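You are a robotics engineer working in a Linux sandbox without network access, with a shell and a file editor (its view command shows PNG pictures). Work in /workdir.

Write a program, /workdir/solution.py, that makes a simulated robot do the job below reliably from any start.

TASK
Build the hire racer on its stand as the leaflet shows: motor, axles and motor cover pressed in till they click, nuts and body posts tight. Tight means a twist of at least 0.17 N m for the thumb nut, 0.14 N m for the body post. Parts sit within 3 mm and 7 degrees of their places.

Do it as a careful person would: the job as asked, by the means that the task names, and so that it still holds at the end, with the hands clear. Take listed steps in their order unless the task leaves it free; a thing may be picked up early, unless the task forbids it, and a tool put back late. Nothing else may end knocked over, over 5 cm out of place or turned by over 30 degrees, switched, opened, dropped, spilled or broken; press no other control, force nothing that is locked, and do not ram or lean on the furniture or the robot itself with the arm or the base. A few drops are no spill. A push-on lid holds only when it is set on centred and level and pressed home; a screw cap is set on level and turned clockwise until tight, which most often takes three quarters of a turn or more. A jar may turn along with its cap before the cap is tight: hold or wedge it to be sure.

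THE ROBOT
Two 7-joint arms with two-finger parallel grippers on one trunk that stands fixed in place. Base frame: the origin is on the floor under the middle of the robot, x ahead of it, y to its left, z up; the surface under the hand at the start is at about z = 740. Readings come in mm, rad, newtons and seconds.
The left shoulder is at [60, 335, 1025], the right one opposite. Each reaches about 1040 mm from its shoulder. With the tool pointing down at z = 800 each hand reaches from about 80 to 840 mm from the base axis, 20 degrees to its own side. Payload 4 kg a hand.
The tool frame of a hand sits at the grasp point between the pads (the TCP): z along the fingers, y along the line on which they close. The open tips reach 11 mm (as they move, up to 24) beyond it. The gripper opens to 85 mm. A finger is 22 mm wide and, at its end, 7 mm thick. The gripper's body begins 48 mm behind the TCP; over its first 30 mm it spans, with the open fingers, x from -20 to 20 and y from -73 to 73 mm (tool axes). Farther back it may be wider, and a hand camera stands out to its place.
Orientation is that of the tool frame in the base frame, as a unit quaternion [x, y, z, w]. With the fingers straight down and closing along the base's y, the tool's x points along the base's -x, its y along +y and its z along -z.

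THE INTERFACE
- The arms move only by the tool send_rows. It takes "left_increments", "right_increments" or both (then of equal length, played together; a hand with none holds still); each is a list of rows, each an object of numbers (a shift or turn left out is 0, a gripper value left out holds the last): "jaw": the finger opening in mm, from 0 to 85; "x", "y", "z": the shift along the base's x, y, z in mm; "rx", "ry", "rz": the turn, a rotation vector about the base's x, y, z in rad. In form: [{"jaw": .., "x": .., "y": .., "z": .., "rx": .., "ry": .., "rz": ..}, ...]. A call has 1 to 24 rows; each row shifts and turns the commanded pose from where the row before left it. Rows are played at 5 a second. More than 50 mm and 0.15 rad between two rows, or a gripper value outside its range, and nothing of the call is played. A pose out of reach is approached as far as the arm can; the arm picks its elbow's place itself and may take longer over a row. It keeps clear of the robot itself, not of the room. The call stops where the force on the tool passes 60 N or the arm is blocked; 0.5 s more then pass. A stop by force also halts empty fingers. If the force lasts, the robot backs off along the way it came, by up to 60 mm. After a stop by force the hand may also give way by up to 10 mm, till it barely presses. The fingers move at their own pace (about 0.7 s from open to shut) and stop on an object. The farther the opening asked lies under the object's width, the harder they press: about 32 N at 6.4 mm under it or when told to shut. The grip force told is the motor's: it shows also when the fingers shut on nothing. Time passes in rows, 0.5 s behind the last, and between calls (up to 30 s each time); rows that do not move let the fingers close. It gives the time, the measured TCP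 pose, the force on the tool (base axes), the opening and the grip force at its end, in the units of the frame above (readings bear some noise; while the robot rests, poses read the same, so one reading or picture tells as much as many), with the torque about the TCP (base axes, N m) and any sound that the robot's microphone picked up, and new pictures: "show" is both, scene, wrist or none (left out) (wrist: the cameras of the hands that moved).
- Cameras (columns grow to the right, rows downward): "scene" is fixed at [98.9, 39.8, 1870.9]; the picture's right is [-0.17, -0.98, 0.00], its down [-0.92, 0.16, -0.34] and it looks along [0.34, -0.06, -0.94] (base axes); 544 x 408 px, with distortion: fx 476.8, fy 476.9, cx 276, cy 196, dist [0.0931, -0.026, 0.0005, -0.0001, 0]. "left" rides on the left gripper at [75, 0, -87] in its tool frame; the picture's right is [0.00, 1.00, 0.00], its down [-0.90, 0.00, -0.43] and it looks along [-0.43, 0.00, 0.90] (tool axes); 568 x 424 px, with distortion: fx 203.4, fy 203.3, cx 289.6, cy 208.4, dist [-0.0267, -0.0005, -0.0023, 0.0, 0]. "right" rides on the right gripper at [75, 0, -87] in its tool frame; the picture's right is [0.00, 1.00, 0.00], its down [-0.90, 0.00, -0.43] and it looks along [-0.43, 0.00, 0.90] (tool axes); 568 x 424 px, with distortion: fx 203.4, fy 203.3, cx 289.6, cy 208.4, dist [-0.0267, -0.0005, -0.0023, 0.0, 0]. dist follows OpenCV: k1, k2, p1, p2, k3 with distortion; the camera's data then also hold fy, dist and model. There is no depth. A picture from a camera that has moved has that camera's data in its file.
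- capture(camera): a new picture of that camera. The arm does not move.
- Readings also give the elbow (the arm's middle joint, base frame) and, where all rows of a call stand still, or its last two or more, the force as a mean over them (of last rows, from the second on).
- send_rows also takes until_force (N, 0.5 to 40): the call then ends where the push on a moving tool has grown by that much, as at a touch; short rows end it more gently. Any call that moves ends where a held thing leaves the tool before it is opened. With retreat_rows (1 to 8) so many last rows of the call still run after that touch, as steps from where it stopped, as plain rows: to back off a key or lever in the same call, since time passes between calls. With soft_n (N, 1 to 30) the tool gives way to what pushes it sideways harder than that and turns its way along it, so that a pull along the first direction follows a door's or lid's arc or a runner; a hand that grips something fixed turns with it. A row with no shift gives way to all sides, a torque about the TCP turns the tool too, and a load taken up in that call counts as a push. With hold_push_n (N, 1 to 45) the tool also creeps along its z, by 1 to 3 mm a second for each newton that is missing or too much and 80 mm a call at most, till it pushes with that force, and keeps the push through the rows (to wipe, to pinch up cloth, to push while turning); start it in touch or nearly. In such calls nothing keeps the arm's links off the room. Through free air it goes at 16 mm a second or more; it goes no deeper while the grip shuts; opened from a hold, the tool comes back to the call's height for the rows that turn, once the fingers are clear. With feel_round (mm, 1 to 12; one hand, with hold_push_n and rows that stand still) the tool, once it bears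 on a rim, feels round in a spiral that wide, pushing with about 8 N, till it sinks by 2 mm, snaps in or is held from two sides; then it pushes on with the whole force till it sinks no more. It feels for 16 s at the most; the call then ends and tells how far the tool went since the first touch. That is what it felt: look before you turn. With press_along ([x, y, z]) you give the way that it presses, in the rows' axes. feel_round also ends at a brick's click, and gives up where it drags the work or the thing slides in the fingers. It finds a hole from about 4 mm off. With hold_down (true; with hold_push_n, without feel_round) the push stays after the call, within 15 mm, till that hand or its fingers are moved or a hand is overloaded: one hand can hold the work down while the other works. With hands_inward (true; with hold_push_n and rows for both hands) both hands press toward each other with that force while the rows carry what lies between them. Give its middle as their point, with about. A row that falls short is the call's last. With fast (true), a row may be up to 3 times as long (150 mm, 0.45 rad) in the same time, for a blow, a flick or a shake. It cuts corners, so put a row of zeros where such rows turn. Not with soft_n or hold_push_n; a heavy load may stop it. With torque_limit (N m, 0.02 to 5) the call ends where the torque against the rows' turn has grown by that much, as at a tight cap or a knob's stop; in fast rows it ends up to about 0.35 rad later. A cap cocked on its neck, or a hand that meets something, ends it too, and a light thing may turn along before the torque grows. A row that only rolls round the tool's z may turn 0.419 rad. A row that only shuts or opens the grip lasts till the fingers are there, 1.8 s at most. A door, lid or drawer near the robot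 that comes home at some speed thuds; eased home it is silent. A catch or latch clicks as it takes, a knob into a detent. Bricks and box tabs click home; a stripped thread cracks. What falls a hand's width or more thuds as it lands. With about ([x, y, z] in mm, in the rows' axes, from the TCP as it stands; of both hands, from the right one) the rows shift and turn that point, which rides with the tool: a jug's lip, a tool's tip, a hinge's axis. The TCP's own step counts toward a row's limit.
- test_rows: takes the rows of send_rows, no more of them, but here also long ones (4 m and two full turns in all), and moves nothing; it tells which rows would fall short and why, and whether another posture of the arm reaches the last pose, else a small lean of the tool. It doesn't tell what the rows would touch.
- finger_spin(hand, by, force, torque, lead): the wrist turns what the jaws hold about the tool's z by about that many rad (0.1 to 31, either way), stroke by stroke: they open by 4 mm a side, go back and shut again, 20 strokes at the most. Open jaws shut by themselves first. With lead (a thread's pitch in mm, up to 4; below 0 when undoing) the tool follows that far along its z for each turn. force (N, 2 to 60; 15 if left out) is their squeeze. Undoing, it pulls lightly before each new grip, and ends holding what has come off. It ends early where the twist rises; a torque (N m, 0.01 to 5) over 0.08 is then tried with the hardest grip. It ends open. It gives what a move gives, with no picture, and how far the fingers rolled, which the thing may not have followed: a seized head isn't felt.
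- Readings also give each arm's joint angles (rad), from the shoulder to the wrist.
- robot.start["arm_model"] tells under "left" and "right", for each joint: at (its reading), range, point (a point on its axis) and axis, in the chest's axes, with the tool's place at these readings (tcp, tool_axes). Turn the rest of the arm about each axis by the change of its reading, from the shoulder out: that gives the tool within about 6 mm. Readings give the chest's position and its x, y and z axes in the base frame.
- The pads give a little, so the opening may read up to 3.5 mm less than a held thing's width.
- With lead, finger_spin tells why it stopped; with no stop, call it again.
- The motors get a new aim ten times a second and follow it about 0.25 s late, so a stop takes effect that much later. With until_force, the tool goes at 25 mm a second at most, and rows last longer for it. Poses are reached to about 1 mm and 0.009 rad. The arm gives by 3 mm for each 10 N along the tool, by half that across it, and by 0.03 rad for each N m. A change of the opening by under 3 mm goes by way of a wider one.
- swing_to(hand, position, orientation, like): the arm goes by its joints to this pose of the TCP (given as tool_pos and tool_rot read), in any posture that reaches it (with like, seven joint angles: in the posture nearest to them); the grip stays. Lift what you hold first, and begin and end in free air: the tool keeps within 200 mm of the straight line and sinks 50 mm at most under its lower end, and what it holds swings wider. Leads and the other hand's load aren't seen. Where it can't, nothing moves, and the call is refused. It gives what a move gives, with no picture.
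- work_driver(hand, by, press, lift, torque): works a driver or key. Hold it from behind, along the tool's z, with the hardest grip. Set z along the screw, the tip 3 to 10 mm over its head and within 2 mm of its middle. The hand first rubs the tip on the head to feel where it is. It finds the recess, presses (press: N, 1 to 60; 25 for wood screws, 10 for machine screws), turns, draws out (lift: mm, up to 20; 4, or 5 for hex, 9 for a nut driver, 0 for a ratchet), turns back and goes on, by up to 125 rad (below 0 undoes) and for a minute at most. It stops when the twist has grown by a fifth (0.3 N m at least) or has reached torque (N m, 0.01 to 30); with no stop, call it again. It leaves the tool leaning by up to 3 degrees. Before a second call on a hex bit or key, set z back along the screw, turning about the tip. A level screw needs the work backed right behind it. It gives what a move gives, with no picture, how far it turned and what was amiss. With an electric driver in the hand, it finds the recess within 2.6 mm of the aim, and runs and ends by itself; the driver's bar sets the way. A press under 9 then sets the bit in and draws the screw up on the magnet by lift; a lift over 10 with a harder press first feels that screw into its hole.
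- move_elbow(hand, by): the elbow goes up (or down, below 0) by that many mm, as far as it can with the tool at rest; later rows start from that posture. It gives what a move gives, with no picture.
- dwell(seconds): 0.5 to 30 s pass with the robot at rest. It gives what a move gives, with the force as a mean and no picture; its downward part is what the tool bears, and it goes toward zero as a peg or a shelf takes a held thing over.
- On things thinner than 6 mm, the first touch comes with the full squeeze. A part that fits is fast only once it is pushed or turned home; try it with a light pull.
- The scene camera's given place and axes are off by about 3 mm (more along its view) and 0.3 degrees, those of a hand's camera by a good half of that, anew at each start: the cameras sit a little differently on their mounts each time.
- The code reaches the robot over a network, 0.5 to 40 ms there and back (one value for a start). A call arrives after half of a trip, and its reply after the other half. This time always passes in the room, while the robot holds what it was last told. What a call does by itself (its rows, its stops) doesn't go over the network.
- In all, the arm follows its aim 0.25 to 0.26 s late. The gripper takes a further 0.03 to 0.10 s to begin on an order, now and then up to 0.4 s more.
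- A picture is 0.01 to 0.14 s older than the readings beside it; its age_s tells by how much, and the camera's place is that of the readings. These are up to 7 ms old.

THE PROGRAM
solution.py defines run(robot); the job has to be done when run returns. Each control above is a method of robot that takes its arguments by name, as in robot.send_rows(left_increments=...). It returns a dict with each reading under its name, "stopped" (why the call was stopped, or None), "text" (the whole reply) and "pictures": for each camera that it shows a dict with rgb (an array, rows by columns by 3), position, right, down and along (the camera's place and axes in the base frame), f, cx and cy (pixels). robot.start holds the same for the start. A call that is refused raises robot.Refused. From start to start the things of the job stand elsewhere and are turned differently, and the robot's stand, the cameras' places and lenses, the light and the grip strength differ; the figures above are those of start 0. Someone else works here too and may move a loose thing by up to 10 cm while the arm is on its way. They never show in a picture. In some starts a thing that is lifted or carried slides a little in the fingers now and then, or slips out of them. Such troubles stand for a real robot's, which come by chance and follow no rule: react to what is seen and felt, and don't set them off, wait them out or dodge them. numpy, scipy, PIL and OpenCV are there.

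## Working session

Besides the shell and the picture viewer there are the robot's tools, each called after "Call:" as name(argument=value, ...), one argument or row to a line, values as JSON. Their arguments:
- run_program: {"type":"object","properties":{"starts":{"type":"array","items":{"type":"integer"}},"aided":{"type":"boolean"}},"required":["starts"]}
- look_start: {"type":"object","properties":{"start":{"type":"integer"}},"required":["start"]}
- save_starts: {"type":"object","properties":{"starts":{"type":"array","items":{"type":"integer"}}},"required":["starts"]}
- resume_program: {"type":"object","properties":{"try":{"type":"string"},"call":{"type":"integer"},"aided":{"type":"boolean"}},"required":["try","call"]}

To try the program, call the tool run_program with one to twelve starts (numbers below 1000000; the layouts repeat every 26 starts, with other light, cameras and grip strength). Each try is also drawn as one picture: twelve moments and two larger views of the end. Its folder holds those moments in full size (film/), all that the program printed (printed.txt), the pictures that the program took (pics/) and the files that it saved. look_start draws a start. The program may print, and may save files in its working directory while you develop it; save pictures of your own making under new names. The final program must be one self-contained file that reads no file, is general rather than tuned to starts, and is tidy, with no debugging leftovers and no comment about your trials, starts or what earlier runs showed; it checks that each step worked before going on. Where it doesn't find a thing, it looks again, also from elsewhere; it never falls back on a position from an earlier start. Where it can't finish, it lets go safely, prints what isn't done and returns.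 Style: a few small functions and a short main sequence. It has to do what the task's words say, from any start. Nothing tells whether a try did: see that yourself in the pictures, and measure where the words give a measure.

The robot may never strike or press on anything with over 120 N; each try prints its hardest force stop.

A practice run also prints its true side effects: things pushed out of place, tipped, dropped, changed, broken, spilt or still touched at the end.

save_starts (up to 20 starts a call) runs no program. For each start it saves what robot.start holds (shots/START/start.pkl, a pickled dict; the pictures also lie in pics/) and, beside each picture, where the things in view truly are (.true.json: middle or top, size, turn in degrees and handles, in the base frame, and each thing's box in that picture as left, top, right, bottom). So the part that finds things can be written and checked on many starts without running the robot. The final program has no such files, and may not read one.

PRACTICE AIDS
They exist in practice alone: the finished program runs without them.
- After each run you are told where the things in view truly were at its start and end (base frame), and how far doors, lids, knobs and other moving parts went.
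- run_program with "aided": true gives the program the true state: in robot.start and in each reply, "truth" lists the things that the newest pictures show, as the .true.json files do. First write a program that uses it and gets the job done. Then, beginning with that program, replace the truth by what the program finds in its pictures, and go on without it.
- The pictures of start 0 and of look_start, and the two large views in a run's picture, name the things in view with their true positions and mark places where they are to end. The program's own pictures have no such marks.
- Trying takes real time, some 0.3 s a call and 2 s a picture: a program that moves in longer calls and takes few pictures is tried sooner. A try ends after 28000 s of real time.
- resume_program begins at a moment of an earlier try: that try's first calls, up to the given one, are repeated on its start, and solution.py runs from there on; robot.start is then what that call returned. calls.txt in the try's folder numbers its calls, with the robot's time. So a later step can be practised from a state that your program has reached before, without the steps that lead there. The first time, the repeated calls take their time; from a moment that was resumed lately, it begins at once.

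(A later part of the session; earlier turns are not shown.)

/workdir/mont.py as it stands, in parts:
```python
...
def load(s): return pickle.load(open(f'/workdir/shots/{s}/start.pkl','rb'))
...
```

```bash
cd /workdir; cat src/35_fallen.py; cat src/30_search.py
```

```text
# ---------------------------------------------------------------- finding a part that has fallen

def skin(shape, count=160):
    """Points spread evenly over the shape, with their normals and the indices of their solids."""
    points = np.random.default_rng(0).uniform(shape.low - 1, shape.high + 1, (20000, 3))
    heights = [points @ solid.normals.T - solid.offsets for solid in shape.solids]
    outside = np.array([height.max(1) for height in heights])
    kept = np.flatnonzero(np.abs(outside.min(0)) < 0.5)[:count]
    solids = outside[:, kept].argmin(0)
    return points[kept], np.array([shape.solids[k].normals[heights[k][i].argmax()] for i, k in zip(kept, solids)]), solids


class Sighting:
    """For each pixel, how much more it looks like each solid of a part than like what is known to be there."""

    def __init__(self, views, shape, scene, table):
        self.views, self.shape, self.depths, self.evidence = views, shape, [], []
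        self.points, self.normals, self.solids = skin(shape)
        for view in views:
            depth, colour = view.render(scene + [(table, np.eye(4))])
            known = np.max([likeness(view.tones, np.roll(colour, shift, (0, 1))) for shift in itertools.product((-2, 0, 2), repeat=2)], 0)
            shown = np.isfinite(depth) & ~view.covered(view.cover + scene[:1])
            self.depths.append(depth)
            self.evidence.append(shown * np.log([(likeness(view.tones, 0.9 * solid.colour) + 0.1) / (known + 0.1) for solid in shape.solids]))

    def look_up(self, index, points, solids):
        """The evidence at these points in one picture; none where they are hidden."""
        view = self.views[index]
        pixels = view.project(points.reshape(-1, 3)).reshape(*points.shape[:-1], 2)
        shown = view.holds(pixels)
        columns, rows = np.moveaxis(np.int32(pixels * shown[..., None] + 0.5), -1, 0)
        shown &= np.linalg.norm(points - view.at[:3, 3], axis=-1) < self.depths[index][rows, columns] + 3
        return shown * self.evidence[index][solids, rows, columns]

    def scores(self, middles, turns):
        """The evidence summed over the part's outline, for many poses."""
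        points = middles[:, None] + (self.points - self.shape.middle) @ turns.transpose(0, 2, 1)
        normals = self.normals @ turns.transpose(0, 2, 1)
        return sum((self.look_up(index, points, self.solids) * np.maximum(0, (normals * unit(view.at[:3, 3] - points)).sum(2))).mean(1)
                   for index, view in enumerate(self.views))

    def score(self, at):
        return self.scores(apply(at, self.shape.middle)[None], at[None, :3, :3])[0]

    def places(self, near, count):
        """Where the pictures agree best that there is something of the part's colours."""
        grid = np.moveaxis(np.mgrid[-220:221:4.0, -220:221:4.0, 2:100:6.0], 0, -1) + (*near[:2], TABLE)
        sights = np.array([np.max([self.look_up(index, grid, solid) for solid in set(self.solids)], 0) for index in range(len(self.views))])
        width = self.shape.radius / 12
        agreed = gaussian_filter(np.maximum(sights.mean(0) - 0.5 * sights.std(0), 0), (width, width, 1))
        peaks = np.flatnonzero(agreed == maximum_filter(agreed, 7))
        return grid.reshape(-1, 3)[peaks[np.argsort(-agreed.ravel()[peaks])[:count]]]

    def guesses(self, near):
        """Likely poses: many random turns at each place, the best of them bettered by random steps."""
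        random = np.random.default_rng(0)
        middles = np.repeat(self.places(near, 5), 300, 0)
        turns = Rotation.random(len(middles), random).as_matrix()
        scores = self.scores(middles, turns)
        for count, size in zip(np.geomspace(500, 24, 24).astype(int), np.geomspace(1, 0.1, 24)):
            best = np.argsort(-scores)[:count]
            tried = np.repeat(best, 1000 // count)
            new_middles = middles[tried] + random.normal(0, size * self.shape.radius / 5, (len(tried), 3))
            new_turns = Rotation.from_rotvec(random.normal(0, 0.25 * size, (len(tried), 3))).as_matrix() @ turns[tried]
            new_scores = self.scores(new_middles, new_turns)
            pick = new_scores.reshape(count, -1).argmax(1) + np.arange(count) * (1000 // count)
            better = new_scores[pick] > scores[best]
            middles, turns, scores = middles[best], turns[best], scores[best]
            middles[better], turns[better], scores[better] = new_middles[pick[better]], new_turns[pick[better]], new_scores[pick[better]]
        return [pose(middles[k], turns[k]) @ pose(-self.shape.middle) for k in np.argsort(-scores)]


def distinct(shape, poses):
    """The poses without those that nearly repeat an earlier one."""
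    kept = []
    for at in poses:
        if all(np.abs(apply(at, shape.corners) - apply(other, shape.corners)).max() > shape.radius / 3 for other in kept):
            kept.append(at)
    return kept


def rolled(shape, at):
    """The shape at the same spot, turned by quarters about each of its axes."""
    return [at @ pose(shape.middle, axis * quarters * HALF / 2) @ pose(-shape.middle) for axis in np.eye(3) for quarters in (1, 2, 3)]


def righted(part, at):
    """Of all the poses in which the part looks the same, the one that is nearest to its first way to lie."""
    if part in (MOTOR, REAR_AXLE):
        turn = EY * np.arctan2(at[2, 0], at[2, 2])
    elif part.period == ROUND:
        turn = UP * np.arctan2(-at[2, 1], -at[2, 0])
    else:
        turn = EX * HALF * (part in (FRONT_AXLE, BUMPER) and at[2, 2] < 0)
    return at @ pose(part.shape.middle, turn) @ pose(-part.shape.middle)


def label_shown(views, part, at):
    """Above 1 where the pictures show print on the top of a box at this pose, and far below where they show it bare."""
    corner = part.shape.solids[1].high.max(0)
    grid = np.c_[np.mgrid[-1:1:21j, -1:1:21j].reshape(2, -1).T, np.ones(441)]
    points, contrasts = apply(at, grid * (corner - (3, 3, 0))), []
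    for view in views:
        pixels = view.project(points)
        hidden = not view.holds(pixels).all() or np.isfinite(cast(view.cover, view.at[:3, 3], view.rays(pixels))[0]).any()
        if unit(view.at[:3, 3] - points.mean(0)) @ at[:3, 2] > 0.35 and not hidden:
            shade = np.log(view.sample(pixels[None])[0].mean(1) + 10)
            contrasts.append(np.std(shade - grid @ np.linalg.lstsq(grid, shade, rcond=None)[0]))
    return np.clip(np.median(contrasts or 0.06) / 0.08, 0.35, 1.3)


def find_fallen(views, part, near, scene, table):
    """The pose of a part that may lie any way up, on the table or on something else; or None. The leaflet heads the scene."""
    shape, sighting = part.shape, Sighting(views, part.shape, scene, table)
    chart = Chart(views, near[:2, 3] - 260, near[:2, 3] + 260)
    chart.blank_outside(table)
    chart.explain(scene[:1])

    def merit(found):
        at, share = found
        sunk = -clearance([(shape, at)], scene[1:], min(0, lowest([(shape, at)]) - TABLE))
        way_up = label_shown(views, part, at) if part in LABELLED else 1.15 if righted(part, at)[2, 2] > 0.7 else 1
        return max(0, share - 0.02 * sunk) ** 2 * sighting.score(at) * way_up

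    def fitted(starts):
        return [fit(views, shape, at, (6, 6, 6, 0.25, 0.25, 0.25), scene, (7, 5, 3, 2, 1.5), pose(shape.middle)) for at in starts]

    rests = ways_to_lie(part) + [shifted(ways_to_lie(part)[0], UP * (DECK + 7))]
    lying = [at for guesses in chart.candidates(part, rests, [near]) for _, at in guesses]
    found = fitted(distinct(shape, sighting.guesses(near[:3, 3]))[:8] + sorted(lying, key=sighting.score)[-8:])
    for _ in range(2):
        found += fitted(rolled(shape, max(found, key=merit)[0]))
    at, share = max((refine(views, part, righted(part, at), scene) for at, _ in sorted(found, key=merit)[-8:]), key=merit)
    return at if share > 0.35 and sighting.score(at) > 0.1 else None


# ---------------------------------------------------------------- finding things

CELL = 3.0
BARE = (0.9, 0.9, 0.9)


def flattened(part, at):
    """The nearest pose in which the part lies flat on the table, or the aerial stands in its rack."""
    axis = at[:3, np.abs(at[2, :3]).argmax()]
    turn = np.cross(axis * np.sign(axis[2]), UP)
    at = pose(at[:3, 3], pose(turn=turn / np.sinc(np.arccos(min(1, abs(axis[2]))) / np.pi))[:3, :3] @ at[:3, :3])
    ground = TABLE + (PLANK if part is AERIAL and at[2, 2] > 0.9 else 0)
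    return shifted(at, UP * (ground - lowest([(part.shape, at)])))


def ways_to_lie(part):
    """The right way up, on its sides, and upside down, as far as these differ."""
    turns = [0 * EY, EY / 2, EX / 2, -EX / 2, -EY / 2, EY]
    if part in (MOTOR, REAR_AXLE):
        turns = [0 * EY, EX / 2, -EX / 2]
    elif part.period == ROUND:
        turns = [EY / 2] if part is AERIAL else [0 * EY, EY / 2, EY]
    return [flattened(part, pose(turn=turn * np.pi)) for turn in turns]


def refine(views, part, at, others):
    """Fit a part where it lies flat or, if that puts it against something or far from this pose, propped up."""
    def fitted(start, rise, tilt):
        turn = 0.0 if part.period == ROUND and abs(start[2, 2]) > 0.7 else 0.1
        return fit(views, part.shape, start, (5, 5, rise, tilt, tilt, turn), others, pivot=pose(part.shape.middle, start[:3, :3].T))

    def off_flat(at):
        rise, tilt = gap(flattened(part, at), at)
        return rise[2] > 3 or np.linalg.norm(tilt) > 0.15

    flat, share = fitted(flattened(part, at), 0, 0.03 * (part is AERIAL))
    touches = part in KIT and part is not AERIAL and clearance([(part.shape, flat)], others, 2) < 2
    starts = [at] + [shifted(flat, UP * height) for height in (PLANK / 2, PLANK, DECK)] if touches else [at] if off_flat(at) else []
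    propped, better = max((fitted(start, 4, 0.2) for start in starts), key=lambda found: found[1], default=(flat, share))
    return (propped, better) if better > share + 0.05 and off_flat(propped) else (flat, share)


def stencils(shape, rest):
    """The shape from above: for each colour and height, a plus where that colour is and a minus round it."""
    half = int((np.linalg.norm(apply(rest, shape.corners)[:, :2], axis=1).max() + 12) / CELL)
    colours = np.zeros((2 * half + 1, 2 * half + 1, 3))
    slices = {}
    for solid in sorted((s.moved(rest) for s in shape.solids), key=lambda s: s.corners[:, 2].max()):
        mask = np.zeros((8 * half + 4, 8 * half + 4), np.uint8)
        outline = cv2.convexHull(np.int32(np.round((solid.corners[:, 1::-1] / CELL + half) * 4 + 1.5)))
        mask = cv2.resize(cv2.fillConvexPoly(mask, outline, 255), colours.shape[:2], interpolation=cv2.INTER_AREA) > 140
        colours[mask] = solid.colour
        bottom, top = solid.corners[:, 2].min(), solid.corners[:, 2].max()
        for z in np.arange(top - min(6, (top - bottom) / 4), bottom, -25):
            key = tuple(solid.colour), 4 * round(z / 4)
            slices[key] = slices.get(key, False) | mask
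    found = {}
    for (colour, z), mask in slices.items():
        same = (colours == colour).all(2)
        inside = np.uint8(mask & same)
        away = cv2.distanceTransform(1 - inside, cv2.DIST_L2, 3)
        ring = (away > 1.5) & (away < 3.5) & ~same
        if inside.sum() > 0.02 * colours.any(2).sum() and ring.any():
            weight = np.sqrt(inside.sum()) * (1 - likeness(tone(BARE), colour))
            rim = inside * (cv2.distanceTransform(inside, cv2.DIST_L2, 3) < 3.5)
            found[colour, z] = weight, np.float32(rim / rim.sum() - ring / ring.sum())
    total = sum(weight for weight, _ in found.values())
    return {key: stencil * weight / total for key, (weight, stencil) in found.items()}


class Chart:
    """Pictures laid over a patch of the table. What is known already is blanked out of them."""

    def __init__(self, views, low, high):
        self.views, self.known = views, []
        self.grid = np.stack(np.meshgrid(*(np.arange(a, b, CELL) for a, b in zip(low, high)), indexing="ij"), -1)
        self.blank = [view.covered(view.cover) for view in views]

    def explain(self, scene):
        self.known += scene
        self.blank = [blank | view.covered(scene) for view, blank in zip(self.views, self.blank)]

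    def cells(self, z):
        return np.c_[self.grid.reshape(-1, 2), np.full(self.grid[..., 0].size, z)]

    def sight(self, points):
        """For each picture, the tones at these points and how well it sees them."""
        for view, blank in zip(self.views, self.blank):
            pixels = view.project(points)
            shown = view.holds(pixels)
            columns, rows = np.int32(pixels * shown[:, None] + 0.5).T
            steep = unit(view.at[:3, 3] - points)[:, 2]
            yield view.tones[rows, columns], shown * ~blank[rows, columns] * steep ** 2

    def layer(self, colour, z, unlike=False):
        """How much each cell looks like (or unlike) the colour at that height."""
        total, weights = 0.0, 0.1
        for tones, weight in self.sight(self.cells(z)):
            total, weights = total + weight * abs(unlike - likeness(tones, colour)), weights + weight
        return np.float32(total / weights).reshape(self.grid.shape[:2])

    def guesses(self, shape, rest, yaws, count):
        """The likeliest poses of the shape, each with its score."""
        layers = [(self.layer(*key), stencil) for key, stencil in stencils(shape, rest).items()]
        middle = (np.array(layers[0][1].shape) - 1) / 2
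        peaks = []
        for yaw in yaws:
            turn = cv2.getRotationMatrix2D(tuple(middle), np.degrees(yaw), 1)
            score = sum(cv2.filter2D(layer, -1, cv2.warpAffine(stencil, turn, stencil.shape), borderType=cv2.BORDER_CONSTANT)
                        for layer, stencil in layers)
            top = (score == cv2.dilate(score, np.ones((7, 7)))) & (score > max(0.05, 0.4 * score.max()))
            peaks += [(value, *spot, yaw) for value, spot in zip(score[top], self.grid[top])]
        kept = []
        for value, x, y, yaw in sorted(peaks, reverse=True):
            if len(kept) < count and all(np.hypot(x - a, y - b) > 15 or abs(wrap(yaw - c)) > 0.6 for _, a, b, c in kept):
                kept.append((value, x, y, yaw))
        return [(value, level(x, y, 0, yaw) @ rest) for value, x, y, yaw in kept]

    def table_round(self, point):
        """The table top as a shape: on each side of the point, the nearest long line along which the shade changes."""
        def edge(offsets, steps):
            outside = offsets > 150
            return offsets[outside & (steps >= min(0.05, steps[outside].max()))].min()

        size = self.grid.shape[:2]
        total, weights = 0.0, 0.02
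        for tones, weight in self.sight(self.cells(TABLE)):
            weight = cv2.erode(weight.reshape(size), np.ones((5, 5)))
            total, weights = total + weight * np.array(np.gradient(cv2.blur(tones[:, 0].reshape(size), (3, 3)))), weights + weight
        x, y = self.grid[:, 0, 0] - point[0], self.grid[0, :, 1] - point[1]
        along_x, along_y = np.abs(total / weights)
        along_x, along_y = np.median(along_x[:, abs(y) < 550], 1), np.percentile(along_y[abs(x) < 220], 20, 0)
        near, far, right, left = -edge(-x, along_x), edge(x, along_x), -edge(-y, along_y), edge(y, along_y)
        return Shape([prism(point[:2] + [(near, right), (far, right), (far, left), (near, left)], TABLE - 1, TABLE, BARE)], 100)

    def blank_outside(self, table):
        self.blank = [blank | ~view.covered([(table, np.eye(4))]) for view, blank in zip(self.views, self.blank)]

    def strangers(self):
        """Whatever else stands on the table, as blocks to keep off."""
        strange = cv2.morphologyEx(np.uint8(self.layer(BARE, TABLE, unlike=True) > 0.85), cv2.MORPH_OPEN, np.ones((9, 9)))
        count, patches = cv2.connectedComponents(strange)
        outlines = (cv2.boxPoints(cv2.minAreaRect(np.float32(self.grid[patches == k]))) for k in range(1, count))
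        return [(Shape([prism(outline, TABLE, TABLE + 80, GREY)], 4.0), np.eye(4)) for outline in outlines]

    def candidates(self, part, rests, hints):
        """Lists of (score, pose) to try, one list after the other."""
        yield [(1.0, at) for at in hints]
        for rest in rests:
            yaws = np.arange(0, part.period if abs(rest[2, 2]) > 0.9 else WHOLE, min(ROUND, 6 / part.shape.radius + 0.04))
            yield self.guesses(part.shape, rest, yaws, 8)

    def locate(self, part, rests, hints=()):
        """The part's pose, or None. It takes better proof that a part has fallen over than that it stands."""
        best, found, found_share = 0.0, None, 0.0
        for candidates in self.candidates(part, rests, hints):
            for score, at in candidates:
                if found_share < 0.5 or score > 0.6 * best / found_share ** 2:
                    at, share = refine(self.best_views(part.shape, at), part, at, self.known)
                    share -= 0.15 * (at[2, 2] < 0.7)
                    if share > 0.3 and share ** 2 * score > best:
                        best, found, found_share = share ** 2 * score, at, share
            if found_share > 0.5:
                break
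        return found

    def best_views(self, shape, at, count=4):
        points = apply(at, shape.points[::len(shape.points) // 60])
        worth = [weight.mean() / np.linalg.norm(view.at[:3, 3] - at[:3, 3])
                 for view, (_, weight) in zip(self.views, self.sight(points))]
        return [self.views[index] for index in np.argsort(worth)[::-1][:count] if worth[index] > 0]


def sheet_print(chart, foot, across):
    """The print on a sheet that leans back from this foot: how well the pictures agree on it, and its shade."""
    y, up = np.meshgrid(across, np.arange(15.0, 220, 6))
    total = squares = count = 0
    for tones, weight in chart.sight(apply(foot, np.c_[up.ravel() * np.sin(LEAN), y.ravel(), up.ravel() * np.cos(LEAN)])):
        seen = np.float32(weight > 0).reshape(y.shape)
        shade = tones[:, 0].reshape(y.shape) * seen
        shade = seen * (shade - cv2.blur(shade, (7, 7)) / (cv2.blur(seen, (7, 7)) + 1e-3))
        shade /= np.sqrt(cv2.blur(shade ** 2, (7, 7)) + 0.01)
        total, squares, count = total + shade, squares + shade ** 2, count + seen
    return ((total ** 2 - squares) / np.maximum(count * (count - 1), 2)).mean(0), (total / np.maximum(count, 1)).mean(0)


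def find_leaflet(chart):
    """The leaflet's pose: its plane by agreement of the pictures, its middle by the lines between its panels."""
    def trial(x, yaw):
        across = np.arange(-560.0, 561, 6)
        agreement = np.convolve(np.minimum(sheet_print(chart, level(x, 0, TABLE, yaw), across)[0], 0.35), np.ones(67), "same")
        return agreement.max(), x, yaw, across[agreement.argmax()]

    _, x, yaw, _ = max(trial(x, yaw) for x in range(500, 940, 8) for yaw in np.radians(np.arange(-12, 13, 3)))
    _, x, yaw, y = max(trial(x + dx, yaw + turn) for dx in range(-6, 7, 3) for turn in np.radians(np.arange(-2, 3)))
    foot, across = level(x, 0, TABLE, yaw) @ pose((0, y, 0)), np.arange(-250.0, 251, 2)
    shade = sheet_print(chart, foot, across)[1]
    y = min(range(-35, 36), key=lambda y: np.interp(y + np.linspace(-202, 202, 6), across, shade).sum())
    return foot @ pose((0, y, 0))
```

```bash
cd /workdir; cat src/dbg.py src/dbg_run.py exp6.py; cat lg.sh; cat dev.py pl.py
```

```text
# ---- development only
import pickle, time, traceback, os, builtins
LOG = open("log.txt", "w")
def log(*a): builtins.print(*a, file=LOG, flush=True)
def fmt(a): return "[" + " ".join(f"{v:.1f}" for v in np.r_[a[:3, 3], np.degrees(Rotation.from_matrix(a[:3, :3]).as_rotvec())]) + "]"
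def tfmt(a): return "[" + " ".join(f"{v:.1f}" for v in np.r_[a[:3, 3], np.degrees(yaw_of(a @ DOWN)), np.degrees(np.arccos(min(1, -a[2, 2])))]) + "]"
NAMES = {id(p.shape): p.name for p in KIT + (RACK, JIG)}; NAMES[id(CHASSIS)] = "chassis"
SHOTS, G = [], dict(call=0, t=0, truth=[], quiet=0, bench=None, tag="")
SKIP = ("_tool_pos", "_tool_rot", "_contact_force", "_moment", "_gripper_", "_joint angles", "_elbow", "chest ", "t: ", "joints allow", "_mean force", "truth")

class Spy:
    def __init__(self, robot):
        self.robot, self.start, self.Refused = robot, robot.start, robot.Refused
    def __getattr__(self, name):
        def call(**k):
            G["call"] += 1
            r = getattr(self.robot, name)(**k)
            G["t"] = r.get("t", G["t"])
            if r.get("truth"): G["truth"] = r["truth"]
            if name != "capture":
                s = k.get("hand") or ("left" if "left_increments" in k else "right")
                rows = k.get(s + "_increments", [])
                opts = {a: b for a, b in k.items() if "increments" not in a and a not in ("hand", "like", "orientation", "press_along")}
                extra = " | ".join(l for l in r["text"].split("\n") if not any(x in l[:24] for x in SKIP)).split("; the commanded pose now")[0]
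                at = pose(r[s + "_tool_pos"], Rotation.from_quat(r[s + "_tool_rot"]).as_matrix())
                total = [round(sum(row.get(a, 0) for row in rows), 1 if len(a) == 1 else 2) for a in ("x", "y", "z", "rz")]
                jaw = [row["jaw"] for row in rows if "jaw" in row]
                log(f"    . {G['call']} t={G['t']:.0f} {s[0]} {name if not rows else str(len(rows)) + 'r'} {total} {jaw or ''} {opts or ''} -> {tfmt(at)} F={r[s+'_contact_force']} M={r[s+'_moment']} w={r[s+'_gripper_width']} g={r[s+'_gripper_force']} q7={r[s+'_joint angles'][6]:.2f} {extra[:300]}".replace(", ", " "))
            return r
        return call

_look = Hand.look
def _look2(self):
    v = _look(self)
    SHOTS.append(dict(call=G["call"], at=v.at.copy(), tool=v.tool, lens=v.lens, dist=v.dist, width=self.width, side=self.side, t=G["t"], tag=G["tag"], truth=G["truth"],
                      held=self.hold and (self.hold.thing.part.name, self.hold.at.copy()), car=G["bench"] and G["bench"].car))
    log(f"    look {len(SHOTS) - 1} call {G['call']}")
    return v
Hand.look = _look2

TRUE = {"battery": ("short battery", 0), "servo": ("steering servo", 180), "speed controller": ("speed controller", 0), "receiver": ("radio receiver", 0),
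        "transponder": ("lap transponder", 0), "battery brace": ("battery brace", 90), "bumper": ("foam bumper", -90), "aerial": ("aerial tube", 0),
        "motor": ("electric motor", 180), "rear axle": ("rear axle", 180), "front axle": ("front axle", 0), "motor cover": ("motor cover", 0),
        "thumb nut": ("thumb nut", 0), "body post": ("body post", 0)}
def err(part, at):
    T = G["truth"]; T = T.get("things", []) if isinstance(T, dict) else T
    T = [t for t in T if t["name"] == TRUE[part.name][0]]
    if not T: return "truth:none"
    c = apply(at, part.shape.middle)
    t = min(T, key=lambda t: np.linalg.norm(c - t["centre"]))
    yaw = np.degrees(wrap(yaw_of(at) - np.radians(t["yaw"] + TRUE[part.name][1]), part.period)) if part.period > 1 else 0
    return f"err={np.round(c - t['centre'], 1).tolist()} yaw {yaw:.1f} truetilt {t['tilt']}".replace(", ", " ")

def hook(name, after=None, quiet=False, before=None):
    f = globals()[name]
    def g(*a, **k):
        state = before(*a, **k) if before else None
        G["quiet"] += quiet; t0 = time.process_time()
        try: r = f(*a, **k)
        finally: G["quiet"] -= quiet
        if after:
            text = after(r, state, *a, **k)
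            if text: log(f"  {name} ({time.process_time() - t0:.1f}s): {text}")
        return r
    globals()[name] = g

def plain(bench):
    return dict(car=bench.car, leaflet=bench.leaflet, table=bench.table.solids[0].low, strangers=[x.solids[0].low for x, _ in bench.strangers],
                fixed=[at for _, at in bench.fixed], built=[(NAMES[id(s)], at) for s, at in bench.built], hand=bench.hands.index(bench.hand),
                things=[(t.part.name, t.at, t.sure) for t in bench.things], mounts=[h.mount for h in bench.hands], ats=[h.at for h in bench.hands], call=G["call"])
def record(bench, thing, seat):
    bench.things.remove(thing); bench.built.append((thing.part.shape, seat))
def restore(bench, d):
    parts = {p.name: p for p in KIT}
    bench.car, bench.leaflet = d["car"], d["leaflet"]
    bench.table = Shape([prism(d["table"][:, :2], TABLE - 1, TABLE, BARE)], 100)
    bench.strangers = [(Shape([prism(o[:, :2], TABLE, TABLE + 80, GREY)], 4.0), np.eye(4)) for o in d["strangers"]]
    bench.fixed = list(zip((STAND, RACK.shape), d["fixed"])); bench.built = [(parts[n].shape, at) for n, at in d["built"]]
    bench.hand = bench.hands[d["hand"]]; bench.things = []
    for n, at, sure in d["things"]:
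        t = Thing(parts[n]); t.at, t.sure = at, sure; bench.things.append(t)
    for h, m in zip(bench.hands, d["mounts"]): h.mount = m

RESUME = None
STOP_AT = None
TORQUE_TEST = True
class Stop(Exception): pass
STATES = {}
def dump(): pickle.dump(dict(shots=SHOTS, states=STATES), open("shots.pkl", "wb"))
def gfmt(g): return g and f"{g.hand.side} tool {tfmt(g.tool)} wrist {g.hand.wrist(g.tool):.1f} w {g.width} open {g.opening} end {fmt(g.end)}"
hook("fit", lambda r, s, views, shape, at, *a, **k: not G["quiet"] and f"{NAMES.get(id(shape), 'seen')} share {r[1]:.2f} moved {fmt(inverse(at) @ r[0])}")
hook("take_stock", lambda r, s, b, w: f"car {fmt(b.car)} leaflet {fmt(b.leaflet)} rack {fmt(b.fixed[1][1])} strangers {[x.middle[:2].round().tolist() for x, _ in b.strangers]}\n    "
     + "\n    ".join(f"{t.part.name} {t.sure and fmt(t.at)}" for t in b.things), True)
hook("calibrate", lambda r, s, b, h, e: f"{h.side} mount {fmt(inverse(MOUNT) @ h.mount)} car {fmt(b.car)}")
hook("seek", lambda r, s, b, t: f"{t.part.name} {fmt(t.at)} {err(t.part, t.at)}", True)
hook("confirm", lambda r, s, b, g: f"{r} {g.thing.part.name} {fmt(g.thing.at)} {err(g.thing.part, g.thing.at)}")
hook("pick_up", lambda r, s, b, g: f"width {g.hand.width} marks {np.isfinite(g.hand.hold.seen.marks[:, 0]).sum()}", before=lambda b, g: log("  GRASP", gfmt(g)))
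hook("follow_slide", lambda r, s, hold, view, o: f"moved {fmt(inverse(s) @ hold.at)} {err(hold.thing.part, view.tool @ hold.at)}", before=lambda hold, *a: hold.at)
hook("follow_car", lambda r, s, b, *a: fmt(b.car))
hook("is_seated", lambda r, s, b, h, part, tool, seat, *a: f"{r} seat {err(part, b.car @ seat)}")
hook("off_seat", lambda r, s, *a: str(np.round(r, 1)))
hook("holds_fast", lambda r, s, h, w: f"{r} load {h.load} weight {w}")
hook("plan_aside", lambda r, s, *a: gfmt(r))
hook("recover", before=lambda b: log("  RECOVER", b.hand.hold and b.hand.hold.thing.part.name))
_init = Trouble.__init__
def _trouble(self, text):
    _init(self, text); log(f"TROUBLE t={G['t']:.0f} call {G['call']}: {text}")
Trouble.__init__ = _trouble
def _step(bench, action, part, place, *more):
    k = len(STATES) + (RESUME[1] if RESUME else 0)
    STATES[k] = plain(bench); G["tag"] = f"{k} {part.name}"; dump()
    if k == STOP_AT: raise Stop
    log(f"STEP {k} {action.__name__} {part.name} t={G['t']:.0f} call {G['call']} cpu {time.process_time():.0f}")
hook("persist", before=_step)
_persist, COUNT = persist, itertools.count()
def persist(*a):
    if not RESUME or next(COUNT) >= RESUME[1]: _persist(*a)
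_ready = get_ready
def get_ready(bench):
    G["bench"] = bench
    if not RESUME: return _ready(bench)
    d = pickle.load(open(f"/workdir/runs/{RESUME[0]}/shots.pkl", "rb"))["states"][RESUME[1]]
    restore(bench, d); G["call"] = d["call"]
def torque_test(bench):
    for part, place, t in ((NUT, NEAR_NUT, .18), (NUT, FAR_NUT, .18), (POST, NEAR_POST, .15), (POST, FAR_POST, .15)):
        hand = min(bench.hands, key=lambda hand: hand.strain(wound_back(bench, hand, part, place)) + (hand is not bench.hand))
        start = wound_back(bench, hand, part, place)
        reach_in(bench, hand, hand.upright(start[:3, 3], 0), part.pinches[0][1] + 12)
        hand.jaw(0); a = yaw_of(hand.at @ DOWN)
        stopped = hand.turn(.46, .02, torque_limit=t)
        log(f"TORQUE {part.name} {place} turned {wrap(a - yaw_of(hand.at @ DOWN)):.2f} {stopped}")
        let_go(bench, hand)
    stand_clear(bench)
_run = run
def run(robot):
    try:
        _run(Spy(robot))
        if TORQUE_TEST and not G["bench"].things: torque_test(G["bench"])
    except Stop: pass
    except Exception:
        log("CRASH " + traceback.format_exc()); print(traceback.format_exc()[-600:])
    log(f"END t={G['t']:.0f} call {G['call']} cpu {time.process_time():.0f}"); dump()

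exec(open("/workdir/src/dbg_run.py").read())
TORQUE_TEST = False
import random
class Late(Exception): pass
LIMIT = [1e9]
_read = Hand.read
def _timed(self, reply):
    r = _read(self, reply)
    if G["t"] > LIMIT[0]: LIMIT[0] = 1e9; raise Late
    return r
Hand.read = _timed
def step_of(part): return next(s for s in STEPS if s[1] is part)
def thing_of(b, part): return min((t for t in b.things if t.part is part), key=lambda t: not (t.sure and plan_direct(b, t)))
def turn_over(b, thing, rests):
    shape = thing.part.shape
    confirm(b, plan_direct(b, thing) or plan_aside(b, thing))
    spots = sorted(b.free_places(NUT, []), key=lambda s: np.linalg.norm(gap(s, b.car)[0]) / 8 - clearance([(NUT.shape, s)], b.scene(thing), 100))[:90:9]
    if thing.part.period == ROUND: rests = [at @ pose(turn=UP * roll) for at in rests for roll in np.arange(0, WHOLE, HALF / 4)]
    rests = [shifted(at, UP * (TABLE - lowest([(shape, at)])) - apply(at, shape.middle) * (1, 1, 0)) for at in rests]
    g = plan_grasp(b, thing, ([level(*s[:2, 3], 0, yaw) @ r for r in rests for yaw in np.arange(0, WHOLE, HALF / 4)] for s in spots), True)
    if not g: raise Trouble("can't spoil")
    pick_up(b, g); put_down(b, g.hand, g.end); log("SPOILT", thing.part.name); seek(b, thing)
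def tilt(axis, deg): return [pose(turn=axis * s * np.radians(deg)) for s in SIDES]
def finish(b, part):
    if part in (NUT, POST):
        others = [t for t in b.things if t.part is part and t is not G["spoilt"]]
        for t in others: t.part = part._replace()
        try: hand, seat = fetch(b, part, step_of(part)[2]); log("FETCHED", err(part, hand.at @ hand.hold.at)); empty_hand(b)
        finally:
            for t in others: t.part = part
    else: _persist(b, *step_of(part))
def spoil(part, *turns):
    def go(b):
        thing = G["spoilt"] = thing_of(b, part)
        for rests in turns: turn_over(b, thing, rests)
        finish(b, part)
    return part.name, go
def drop_on_car(part, shift, height):
    def go(b):
        hand, seat = fetch(b, part, step_of(part)[2])
        b.travel(hand, spun(b.car @ shifted(seat, np.array((*shift, height))), 0.5 * np.sign(hand.wrist(b.car @ seat @ inverse(hand.hold.at))) * hand.sign) @ inverse(hand.hold.at))
        hand.hold.width = 0; hand.jaw(hand.width + 10); hand.jaw(0) if 0 else None
        hand.hold.thing.at = hand.at @ hand.hold.at; thing, hand.hold = hand.hold.thing, None; log("SPOILT", part.name); let_go(b, hand); seek(b, thing)
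        finish(b, part)
    return part.name, go
RNG, ARMED = random.Random(5), [False]
_send = Hand.send
def _dropping(self, rows, **options):
    way = np.hypot(sum(r.get("x", 0) for r in rows), sum(r.get("y", 0) for r in rows))
    if self.hold and way > 70 and not options and ARMED[0] and len(rows) >= 2:
        ARMED[0] = False; k = RNG.randrange(min(len(rows), 21)); rows = [dict(r) for r in rows[:k + 3]]
        rows += [dict(STILL) for _ in range(k + 3 - len(rows))]
        rows[k]["jaw"] = float(self.width + 8)
        log(f"INJECT {self.hold.thing.part.name} row {k} of way {way:.0f}")
        stopped = _send(self, rows)
        self.jaw(0)
        return stopped
    return _send(self, rows, **options)
Hand.send = _dropping
def carry_drop(part):
    def go(b):
        ARMED[0] = True; _persist(b, *step_of(part))
    return part.name, go
PLANS = [
    [spoil(BATTERY, tilt(EY, 80)), spoil(AERIAL, tilt(EY, 35)), spoil(SERVO, tilt(EY, 90) + tilt(EX, 90)), spoil(BUMPER, tilt(EY, 85))],
    [spoil(AERIAL, tilt(EY, 35)), spoil(NUT, tilt(EY, 90), tilt(EY, 180)), spoil(TRANSPONDER, tilt(EY, 90) + tilt(EX, 90)), spoil(POST, tilt(EY, 40))],
    [drop_on_car(MOTOR, (-8, 10), 50), spoil(RECEIVER, tilt(EX, 90) + tilt(EY, 90), tilt(EX, 180) + tilt(EY, 180)), drop_on_car(SERVO, (25, 12), 40), drop_on_car(CONTROLLER, (15, -12), 35), drop_on_car(FRONT_AXLE, (-12, 10), 40)],
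    [carry_drop(p) for p in (BATTERY, MOTOR, REAR_AXLE, COVER, RECEIVER, CONTROLLER, TRANSPONDER, SERVO, BRACE)]]
def run(robot):
    for index in range(4):
        try: os.mkdir(f"/workdir/v/lock{index}"); break
        except FileExistsError: pass
    try:
        b = Bench(Spy(robot)); get_ready(b)
        for k, (name, go) in enumerate(PLANS[index]):
            if G["t"] > 1000: break
            STATES[k] = plain(b); G["tag"] = f"{k} {name}"; dump(); LIMIT[0] = G["t"] + 400
            log(f"STEP {k} plan {index} {name} t={G['t']:.0f} call {G['call']} cpu {time.process_time():.0f}")
            try: go(b); log("DONE", name)
            except (Trouble, Late) as t:
                log(f"GAVE UP {name} {t}"); LIMIT[0] = 1e9
                try: empty_hand(b)
                except Trouble: b.hand.hold = None
            LIMIT[0] = 1e9
        stand_clear(b)
    except Exception:
        log("CRASH " + traceback.format_exc()); print(traceback.format_exc()[-600:])
    log(f"END t={G['t']:.0f} call {G['call']} cpu {time.process_time():.0f}"); dump()
#!/bin/bash
# lg.sh run step [step_end] : compact log
awk -v a="^STEP $2 " -v b="^STEP ${3:-$(($2+1))} " '$0~a{f=1} $0~b{f=0} f' runs/$1/log.txt | grep -v "^    l" | sed 's/ M=\[[^]]*\]//; s/stopped in row/STOP/; s/(right hand)//; s/(left hand)//; s/: the force on the tool changed.*//; s/ q7=[^ ]*//; s/ ([0-9.]*s)//; s/^ *\.* *//; s/  */ /g; s/until_force/uf/; s/hold_push_n/push/; s/torque_limit/tl/'"; s/'//g" | cut -c1-190
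import glob,sys,pickle,time,types,os
for f in sorted(glob.glob('/workdir/src/[0-9]*.py')): exec(compile(open(f).read(),f,'exec'))
from mont import montage,save,bright
def overlay(view,scene,zoom=4,box=None,pad=12,others=[]):
    P=[]
    for k,(sh,at) in enumerate(scene):
        o=scene[:k]+scene[k+1:]+others
        i,px,n,st=visible_edges(view,sh,at,o); P.append(px)
    P=np.vstack(P)
    if box is None:
        if not len(P): return np.zeros((10,10,3),np.uint8)
        box=(*np.maximum(P.min(0)-pad,0).astype(int),*(P.max(0)+pad).astype(int))
    im=view.rgb[box[1]:box[3],box[0]:box[2]].clip(0,255).astype(np.uint8)
    if zoom>20: zoom=zoom/max(im.shape[:2])
    im=bright(cv2.resize(im,None,fx=zoom,fy=zoom,interpolation=cv2.INTER_CUBIC))
    for q in (P-box[:2]+.5)*zoom-.5: cv2.circle(im,tuple(np.round(q*16).astype(int).tolist()),12,(0,255,0),-1,cv2.LINE_AA,4)
    return im
def mk(s,d=None):
    L=s['lens']; rgb=s['rgb'] if 'rgb' in s else cv2.imread(s['file'])[...,::-1]
    v=View(dict(rgb=rgb,f=L[0,0],fy=L[1,1],cx=L[0,2],cy=L[1,2],dist=s['dist']),s['tool'],inverse(s['tool'])@s['at'],[(gripper(round(s['width'])),s['tool'])])
    v.side=s['side']; v.t=s['t']; v.tag=s['tag']; v.width=s['width']; v.s=s; return v
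def shots(d):
    D=pickle.load(open(d+'/shots.pkl','rb'))
    F=sorted(glob.glob(d+'/pics/*.png'),key=lambda f:int(os.path.basename(f).split('_')[0]))
    F=[f for f in F if 'scene' not in f and not os.path.basename(f).startswith('000_')]
    for s,f in zip(D['shots'],F): s['file']=f
    return D
def loadrun(d,pick=None):
    D=shots(d)
    return [mk(s,d) for k,s in enumerate(D['shots']) if pick is None or k in pick],D
class Fake:
    Refused=KeyError
    def __init__(self,s): self.start=pickle.load(open(f'/workdir/shots/{s}/start.pkl','rb'))
def fmt(a): return np.round(np.r_[a[:3, 3], np.degrees(Rotation.from_matrix(a[:3, :3]).as_rotvec())], 1).tolist()
PARTS={p.name:p for p in KIT}; SHAPES={p.name:p.shape for p in KIT}
np.set_printoptions(precision=2,suppress=True,linewidth=160)
import dev
from dev import *
from truth import *
exec(open('src/dbg.py').read().replace('LOG = open("log.txt", "w")','LOG=sys.stdout'))
def mkbench(s,upto=0):
    T=things(s); b=Bench(Fake(s)); d=pickle.load(open(f'v/bench{s}.pkl','rb'))
    things_=[]; seen={}
    for p in KIT:
        k=seen.get(p.name,0); seen[p.name]=k+1
        things_.append((p.name,true_poses(globals(),T,p.name)[k],True))
    restore(b,dict(car=d['car'],leaflet=d['leaflet'],table=d['table'],strangers=d['strangers'],fixed=[d['car'],d['rack']],built=[],hand=0,things=things_,mounts=[MOUNT]*2))
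    for h in b.hands: h.at=h.home; h.roll=0
    for action,part,place,*more in STEPS[:upto]:
        if action not in (tighten,): record(b,next(t for t in b.things if t.part is part),pose(place))
    return b
def who(b,bodies,but=None,most=4):
    out=[]
    for sh,at in b.scene(but):
        c=clearance(bodies,[(sh,at)],most)
        if c<most: out.append((NAMES.get(id(sh),'stand' if sh is STAND else 'leaflet' if sh is LEAFLET else 'stranger'),round(c,1)))
    return out
```

```bash
cd /workdir; grep -n "TROUBLE\|GAVE\|DONE\|^STEP\|SPOILT" runs/025_start203/log.txt | head -50; awk '/ \. 35[0-9] t=| \. 36[0-6] t=/' runs/025_start203/log.txt | cut -c1-420; grep -n "GRASP" runs/025_start203/log.txt | cut -c1-200
```

```text
84:STEP 0 plan 2 motor t=86 call 55 cpu 34
111:SPOILT motor
141:STEP 1 press_in motor t=176 call 102 cpu 66
316:DONE motor
317:STEP 1 plan 2 receiver t=310 call 195 cpu 73
350:SPOILT receiver
410:SPOILT receiver
437:STEP 2 press_in receiver t=462 call 295 cpu 109
521:TROUBLE t=606 call 361: the left hand didn't get through: stopped in row 18 (left hand): the arm was blocked (upper arm on something outside); the commanded pose is now the measured one
525:TROUBLE t=611 call 363: the left hand didn't get through: stopped in row 1 (left hand): the arm was blocked (upper arm on something outside); the commanded pose is now the measured one
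529:TROUBLE t=614 call 365: the left hand didn't get through: stopped in row 1 (left hand): the arm was blocked (upper arm on something outside); the commanded pose is now the measured one
533:TROUBLE t=617 call 367: the left hand didn't get through: stopped in row 1 (left hand): the arm was blocked (upper arm on something outside); the commanded pose is now the measured one
537:TROUBLE t=620 call 369: the left hand didn't get through: stopped in row 1 (left hand): the arm was blocked (upper arm on something outside); the commanded pose is now the measured one
541:TROUBLE t=624 call 371: the left hand didn't get through: stopped in row 1 (left hand): the arm was blocked (upper arm on something outside); the commanded pose is now the measured one
545:TROUBLE t=627 call 373: the left hand didn't get through: stopped in row 1 (left hand): the arm was blocked (upper arm on something outside); the commanded pose is now the measured one
549:TROUBLE t=630 call 375: the left hand didn't get through: stopped in row 1 (left hand): the arm was blocked (upper arm on something outside); the commanded pose is now the measured one
550:TROUBLE t=630 call 375: the receiver can't be fitted
551:GAVE UP receiver the receiver can't be fitted
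554:TROUBLE t=633 call 377: the left hand didn't get through: stopped in row 1 (left hand): the arm was blocked (upper arm on something outside); the commanded pose is now the measured one
555:STEP 2 plan 2 servo t=633 call 377 cpu 155
557:TROUBLE t=634 call 378: the left hand didn't get through: stopped in row 2 (left hand): the arm was blocked; the commanded pose is now the measured one
558:GAVE UP servo the left hand didn't get through: stopped in row 2 (left hand): the arm was blocked; the commanded pose is now the measured one
561:STEP 3 plan 2 speed controller t=636 call 380 cpu 156
563:TROUBLE t=637 call 381: the left hand didn't get through: stopped in row 2 (left hand): the arm was blocked; the commanded pose is now the measured one
564:GAVE UP speed controller the left hand didn't get through: stopped in row 2 (left hand): the arm was blocked; the commanded pose is now the measured one
567:STEP 4 plan 2 front axle t=640 call 383 cpu 156
593:SPOILT front axle
623:STEP 5 press_in front axle t=710 call 427 cpu 207
694:TROUBLE t=836 call 474: the left hand can't reach that far
815:GAVE UP front axle 
    . 350 t=589 l 2r [46.4 38.4 -21.2 0.01]   -> [442.2 95.0 839.6 179.3 30.0] F=[-1.2 0.3 -1.2] M=[-0.03 0.04 0.01] w=39.9 g=0.0 q7=-0.07 
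    . 351 t=590 l 1r [0.9 -0.1 3.4 -0.0]   -> [444.6 95.6 844.8 179.4 29.8] F=[0.7 0.3 0.1] M=[-0.02 0.0 0.01] w=39.9 g=0.0 q7=-0.08 
    . 352 t=591 l 2r [0 0 0.0 0]   -> [444.5 95.4 844.5 179.4 29.8] F=[-0.7 0.1 -0.1] M=[0.02 -0.03 -0.02] w=39.9 g=0.1 q7=-0.08 
    . 354 t=594 l 1r [-12.2 -26.2 -25.5 -0.02] [40.0]  -> [431.6 69.5 819.4 -179.6 31.1] F=[0.0 -0.3 -0.2] M=[-0.03 0.03 -0.02] w=39.9 g=0.0 q7=-0.21 
    . 355 t=595 l 1r [0.0 -0.2 -19.7 -0.0]   -> [431.4 68.3 801.4 -179.6 31.2] F=[0.2 -0.4 1.2] M=[0.01 -0.02 0.03] w=39.9 g=0.1 q7=-0.20 
    . 356 t=597 l 7r [-14.9 4.0 -26.5 -0.0]  {'until_force': 5} -> [417.6 71.6 774.3 -179.6 31.1] F=[-0.9 0.0 0.5] M=[-0.04 0.03 0.02] w=39.9 g=0.0 q7=-0.18 
    . 357 t=598 l 1r [0 0 0 0] [0.0]  -> [417.8 71.6 774.5 -179.6 31.1] F=[-0.4 0.4 1.5] M=[-0.01 0.0 0.0] w=24.1 g=40.7 q7=-0.18 
    . 358 t=599 l 2r [0 0 0.0 0]   -> [417.7 71.6 774.5 -179.6 31.1] F=[1.0 0.0 1.2] M=[-0.04 0.0 -0.02] w=24.1 g=40.7 q7=-0.18 
    . 360 t=601 l 7r [0.7 -0.8 30.8 0.0]  {'until_force': 10} -> [417.8 72.1 806.5 -179.6 31.1] F=[0.2 -0.3 -0.8] M=[0.0 0.0 0.0] w=24.1 g=41.2 q7=-0.20 
    . 361 t=606 l 18r [-42.7 21.1 -14.5 -1.67]   -> [374.6 80.3 790.3 90.5 58.6] F=[0.0 -0.5 -0.2] M=[0.0 -0.02 -0.03] w=24.1 g=40.9 q7=0.88 the left upper arm leant on something up to 32 N | stops so far: 1 | stopped in row 18 (left hand): the arm was blocked (upper arm on something outside); the commanded pose is now the measured one
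    . 362 t=608 l 6r [0.0 0.0 30.0 -0.0]   -> [374.5 79.3 821.4 90.4 58.6] F=[0.4 -0.2 -0.6] M=[-0.01 -0.02 0.01] w=24.1 g=41.0 q7=0.84 stops so far: 1
    . 363 t=611 l 1r [0.5 13.0 -30.2 -0.01]   -> [370.5 71.9 794.9 87.5 59.7] F=[0.2 0.1 0.3] M=[-0.01 0.02 0.03] w=24.1 g=40.7 q7=0.90 the left upper arm leant on something up to 106 N | hardest press of base trunk or arm so far: 103 N | stops so far: 2 | stopped in row 1 (left hand): the arm was blocked (upper arm on something outside); the commanded pose is now the measured one
    . 364 t=612 l 6r [0.0 0.0 30.0 0.0]   -> [370.5 72.5 824.5 87.6 59.5] F=[0.5 -0.6 0.3] M=[-0.01 0.04 0.01] w=24.1 g=40.6 q7=0.87 hardest press of base trunk or arm so far: 103 N | stops so far: 2
    . 365 t=614 l 1r [4.5 20.6 -34.0 0.03]   -> [368.8 84.0 798.2 87.5 59.6] F=[0.6 -3.5 0.2] M=[0.18 0.07 -0.07] w=24.1 g=40.9 q7=0.93 the left upper arm leant on something up to 79 N | hardest press of base trunk or arm so far: 103 N | stops so far: 3 | stopped in row 1 (left hand): the arm was blocked (upper arm on something outside); the commanded pose is now the measured one
    . 366 t=616 l 6r [0.0 0.0 30.0 0.0]   -> [363.8 78.6 827.2 87.0 60.1] F=[-0.2 -0.8 0.1] M=[0.01 0.03 0.0] w=24.1 g=40.4 q7=0.90 the left upper arm leant on something up to 53 N | hardest press of base trunk or arm so far: 103 N | stops so far: 3
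97:  GRASP left tool [416.0 -261.1 773.0 -157.3 0.0] wrist -1.4 w 35.5 open 51.5 end [519.0 -109.7 792.0 0.0 0.0 90.0]
172:  GRASP right tool [511.7 -118.3 841.4 -29.4 1.4] wrist 2.2 w 35.5 open 51.5 end [525.0 -250.0 757.9 0.0 0.0 -0.0]
205:  GRASP right tool [523.9 -248.1 773.0 89.8 0.0] wrist -1.8 w 35.5 open 51.5 end [519.0 -109.7 792.0 0.0 0.0 90.0]
330:  GRASP left tool [454.1 306.3 769.4 -179.6 30.0] wrist -0.1 w 34 open 50 end [355.4 130.4 752.0 -41.8 -100.8 100.8]
391:  GRASP left tool [362.1 135.5 766.7 46.6 58.0] wrist 1.7 w 34.0 open 50.0 end [350.0 125.0 755.3 166.3 -68.9 -0.0]
452:  GRASP right tool [360.8 115.7 764.1 -44.7 58.0] wrist 1.4 w 24 open 40 end [392.6 75.0 755.1 0.0 75.0 0.0]
511:  GRASP left tool [416.6 72.8 773.4 -179.7 31.1] wrist -0.6 w 24 open 40 end [375.0 75.0 740.0 -0.0 -0.0 -90.0]
581:  GRASP left tool [356.8 -87.8 785.1 85.0 0.0] wrist 0.7 w 16 open 32 end [519.6 107.8 792.0 -0.0 -0.0 -90.0]
638:  GRASP left tool [647.1 69.0 766.7 85.4 45.0] wrist 1.2 w 47 open 63 end [375.0 0.0 740.0 0.0 0.0 180.0]
687:  GRASP left tool [512.6 73.0 808.8 163.9 38.1] wrist -0.2 w 11.6 open 18.6 end [350.0 -200.0 826.2 45.0 0.0 0.0]
718:  GRASP left tool [500.8 76.5 809.1 162.7 2.4] wrist -0.2 w 11.6 open 22.6 end [350.0 -200.0 765.6 -111.9 -27.4 -111.9]
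781:  GRASP right tool [340.4 -188.5 779.4 -62.6 45.0] wrist 1.6 w 11.6 open 27.6 end [575.0 500.0 826.2 -35.2 35.2 -84.9]
```

```bash
cd /workdir; grep -n "TROUBLE\|GAVE\|DONE\|^STEP\|SPOILT" runs/025_start202/log.txt | head -50; awk '/ \. 1(19|2[0-6]) t=/' runs/025_start202/log.txt | cut -c1-420; grep -n "GRASP" runs/025_start202/log.txt | cut -c1-200; python3 - <<'E'
import pickle
d=pickle.load(open('/workdir/shots/0/start.pkl','rb'))
import pprint
pprint.pprint(d['arm_model'],width=200,compact=True)
print(d.keys())
E
```

```text
85:STEP 0 plan 1 aerial t=91 call 56 cpu 33
108:TROUBLE t=136 call 74: the right hand finds no free way
109:GAVE UP aerial the right hand finds no free way
121:STEP 1 plan 1 thumb nut t=173 call 84 cpu 60
144:TROUBLE t=209 call 103: the thumb nut slipped from the fingers
145:GAVE UP thumb nut the thumb nut slipped from the fingers
148:STEP 2 plan 1 transponder t=211 call 105 cpu 68
173:TROUBLE t=233 call 124: the left hand didn't get through: stopped in row 21 (left hand): the arm was blocked; the commanded pose is now the measured one
174:GAVE UP transponder the left hand didn't get through: stopped in row 21 (left hand): the arm was blocked; the commanded pose is now the measured one
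186:STEP 3 plan 1 body post t=247 call 133 cpu 70
237:SPOILT body post
278:TROUBLE t=347 call 196: the fingers met something on their way down
279:GAVE UP body post the fingers met something on their way down
    . 119 t=225 l 1r [0 0 0 0] [0.0]  -> [374.7 92.1 770.0 40.9 29.6] F=[0.5 0.2 -0.2] M=[-0.01 -0.01 0.01] w=15.8 g=38.7 q7=0.81 
    . 120 t=226 l 2r [0 0 0.0 0]   -> [374.7 92.1 770.0 40.9 29.6] F=[-0.8 -0.5 -0.5] M=[-0.01 0.01 0.0] w=15.8 g=38.3 q7=0.81 
    . 122 t=228 l 6r [-0.2 0.1 29.9 -0.0]  {'until_force': 10} -> [374.3 93.5 799.8 40.9 29.6] F=[-1.0 -0.7 -0.4] M=[0.0 0.0 -0.04] w=15.8 g=38.9 q7=0.86 
    . 123 t=229 l 1r [-0.3 0.9 5.1 -0.0]   -> [375.0 94.6 805.7 41.1 29.6] F=[0.5 0.2 -0.1] M=[0.01 -0.02 -0.01] w=15.8 g=38.9 q7=0.87 
    . 124 t=233 l 21r [-24.5 404.0 -8.2 0.85]   -> [348.5 458.9 800.0 85.5 53.4] F=[-0.6 -0.6 0.5] M=[0.02 -0.01 0.01] w=15.8 g=39.0 q7=2.63 the left forearm leant on something up to 30 N | stops so far: 1 | stopped in row 21 (left hand): the arm was blocked; the commanded pose is now the measured one
    . 125 t=235 l 6r [0.0 0.0 30.0 0.0]   -> [348.9 459.4 829.5 85.7 53.1] F=[-0.2 -0.3 -0.8] M=[-0.02 0.0 -0.02] w=15.8 g=38.7 q7=2.61 the left forearm leant on something up to 12 N | stops so far: 1
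    . 126 t=240 l 19r [26.3 -368.9 -24.7 0.08]   -> [376.6 89.9 803.8 90.3 29.6] F=[0.8 0.3 -0.3] M=[-0.02 0.01 0.01] w=15.8 g=38.5 q7=0.63 the left forearm leant on something up to 5 N | stops so far: 1
98:  GRASP right tool [594.4 -201.9 827.4 -160.4 0.1] wrist 0.1 w 4.6 open 20.6 end [350.0 506.5 741.3 33.2 13.7 -43.6]
132:  GRASP left tool [419.4 -107.1 767.8 0.0 38.0] wrist 2.3 w 24 open 28.4 end [350.0 468.0 751.9 -69.3 69.3 69.3]
160:  GRASP left tool [375.0 91.8 770.3 40.9 30.0] wrist 1.8 w 16 open 32 end [350.0 467.9 750.5 -69.3 69.3 69.3]
199:  GRASP left tool [422.4 -161.0 768.8 105.0 0.0] wrist 0.4 w 19.4 open 35.4 end [330.1 475.0 746.3 31.3 31.3 86.0]
273:  GRASP left tool [362.6 474.2 768.6 173.2 30.0] wrist 0.6 w 19.4 open 35.4 end [375.0 375.0 740.0 0.0 0.0 -89.9]
{'left': {'at': [-0.08133, 0.35256, -0.40579, 1.49767, 0.14102, 1.32017, 2.80457],
          'axis': [[0.0, 0.0, -1.0], [-0.0812, 0.9967, 0.0], [0.3441, 0.028, 0.9385], [0.2946, 0.9458, -0.1363], [0.9143, -0.3205, -0.2478], [0.3308, 0.9437, -0.0002], [0.0002, -0.0003, -1.0]],
          'point': [[60.0, 330.0, -128.4], [59.6, 335.4, 0.0], [131.4, 347.6, 197.4], [202.0, 347.5, 395.8], [390.7, 274.6, 345.0], [487.4, 240.5, 318.7], [487.4, 240.3, 151.3]],
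          'range': [[-3.05433, 3.05433], [-2.19911, 2.19911], [-3.05433, 3.05433], [0.03491, 2.53073], [-3.05433, 3.05433], [-2.04204, 2.04204], [-3.05433, 3.05433]],
          'slides': [False, False, False, False, False, False, False],
          'tcp': [487.5, 240.3, 9.2],
          'tool_axes': [[-1.0, 0.0, -0.0002], [0.0, 1.0, -0.0003], [0.0002, -0.0003, -1.0]]},
 'right': {'at': [-0.32917, 0.56165, -0.97826, 1.47585, 0.46949, 1.35333, 2.46249],
           'axis': [[0.0, 0.0, 1.0], [0.3232, 0.9463, 0.0], [-0.5041, 0.1722, -0.8463], [-0.4839, 0.7554, 0.4419], [-0.7599, -0.6131, 0.2159], [-0.6279, 0.7783, 0.0001], [0.0001, 0.0, 1.0]],
           'point': [[60.0, -330.0, -128.4], [58.3, -335.1, 0.0], [162.2, -377.3, 178.1], [265.2, -408.7, 358.9], [420.5, -276.1, 316.7], [500.9, -211.1, 293.9], [500.8, -210.9, 126.4]],
           'range': [[-3.05433, 3.05433], [-2.19911, 2.19911], [-3.05433, 3.05433], [0.03491, 2.53073], [-3.05433, 3.05433], [-2.04204, 2.04204], [-3.05433, 3.05433]],
           'slides': [False, False, False, False, False, False, False],
           'tcp': [500.8, -210.9, -15.6],
           'tool_axes': [[-1.0, 0.0003, 0.0001], [0.0003, 1.0, 0.0], [-0.0001, 0.0, -1.0]]}}
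dict_keys(['stopped', 'text', 't', 'left_tool_pos', 'left_tool_rot', 'left_contact_force', 'left_moment', 'left_gripper_width', 'left_gripper_force', 'left_joint angles', 'left_elbow', 'right_tool_pos', 'right_tool_rot', 'right_contact_force', 'right_moment', 'right_gripper_width', 'right_gripper_force', 'right_joint angles', 'right_elbow', 'chest position', 'chest axes', 'pictures', 'arm_model'])
```

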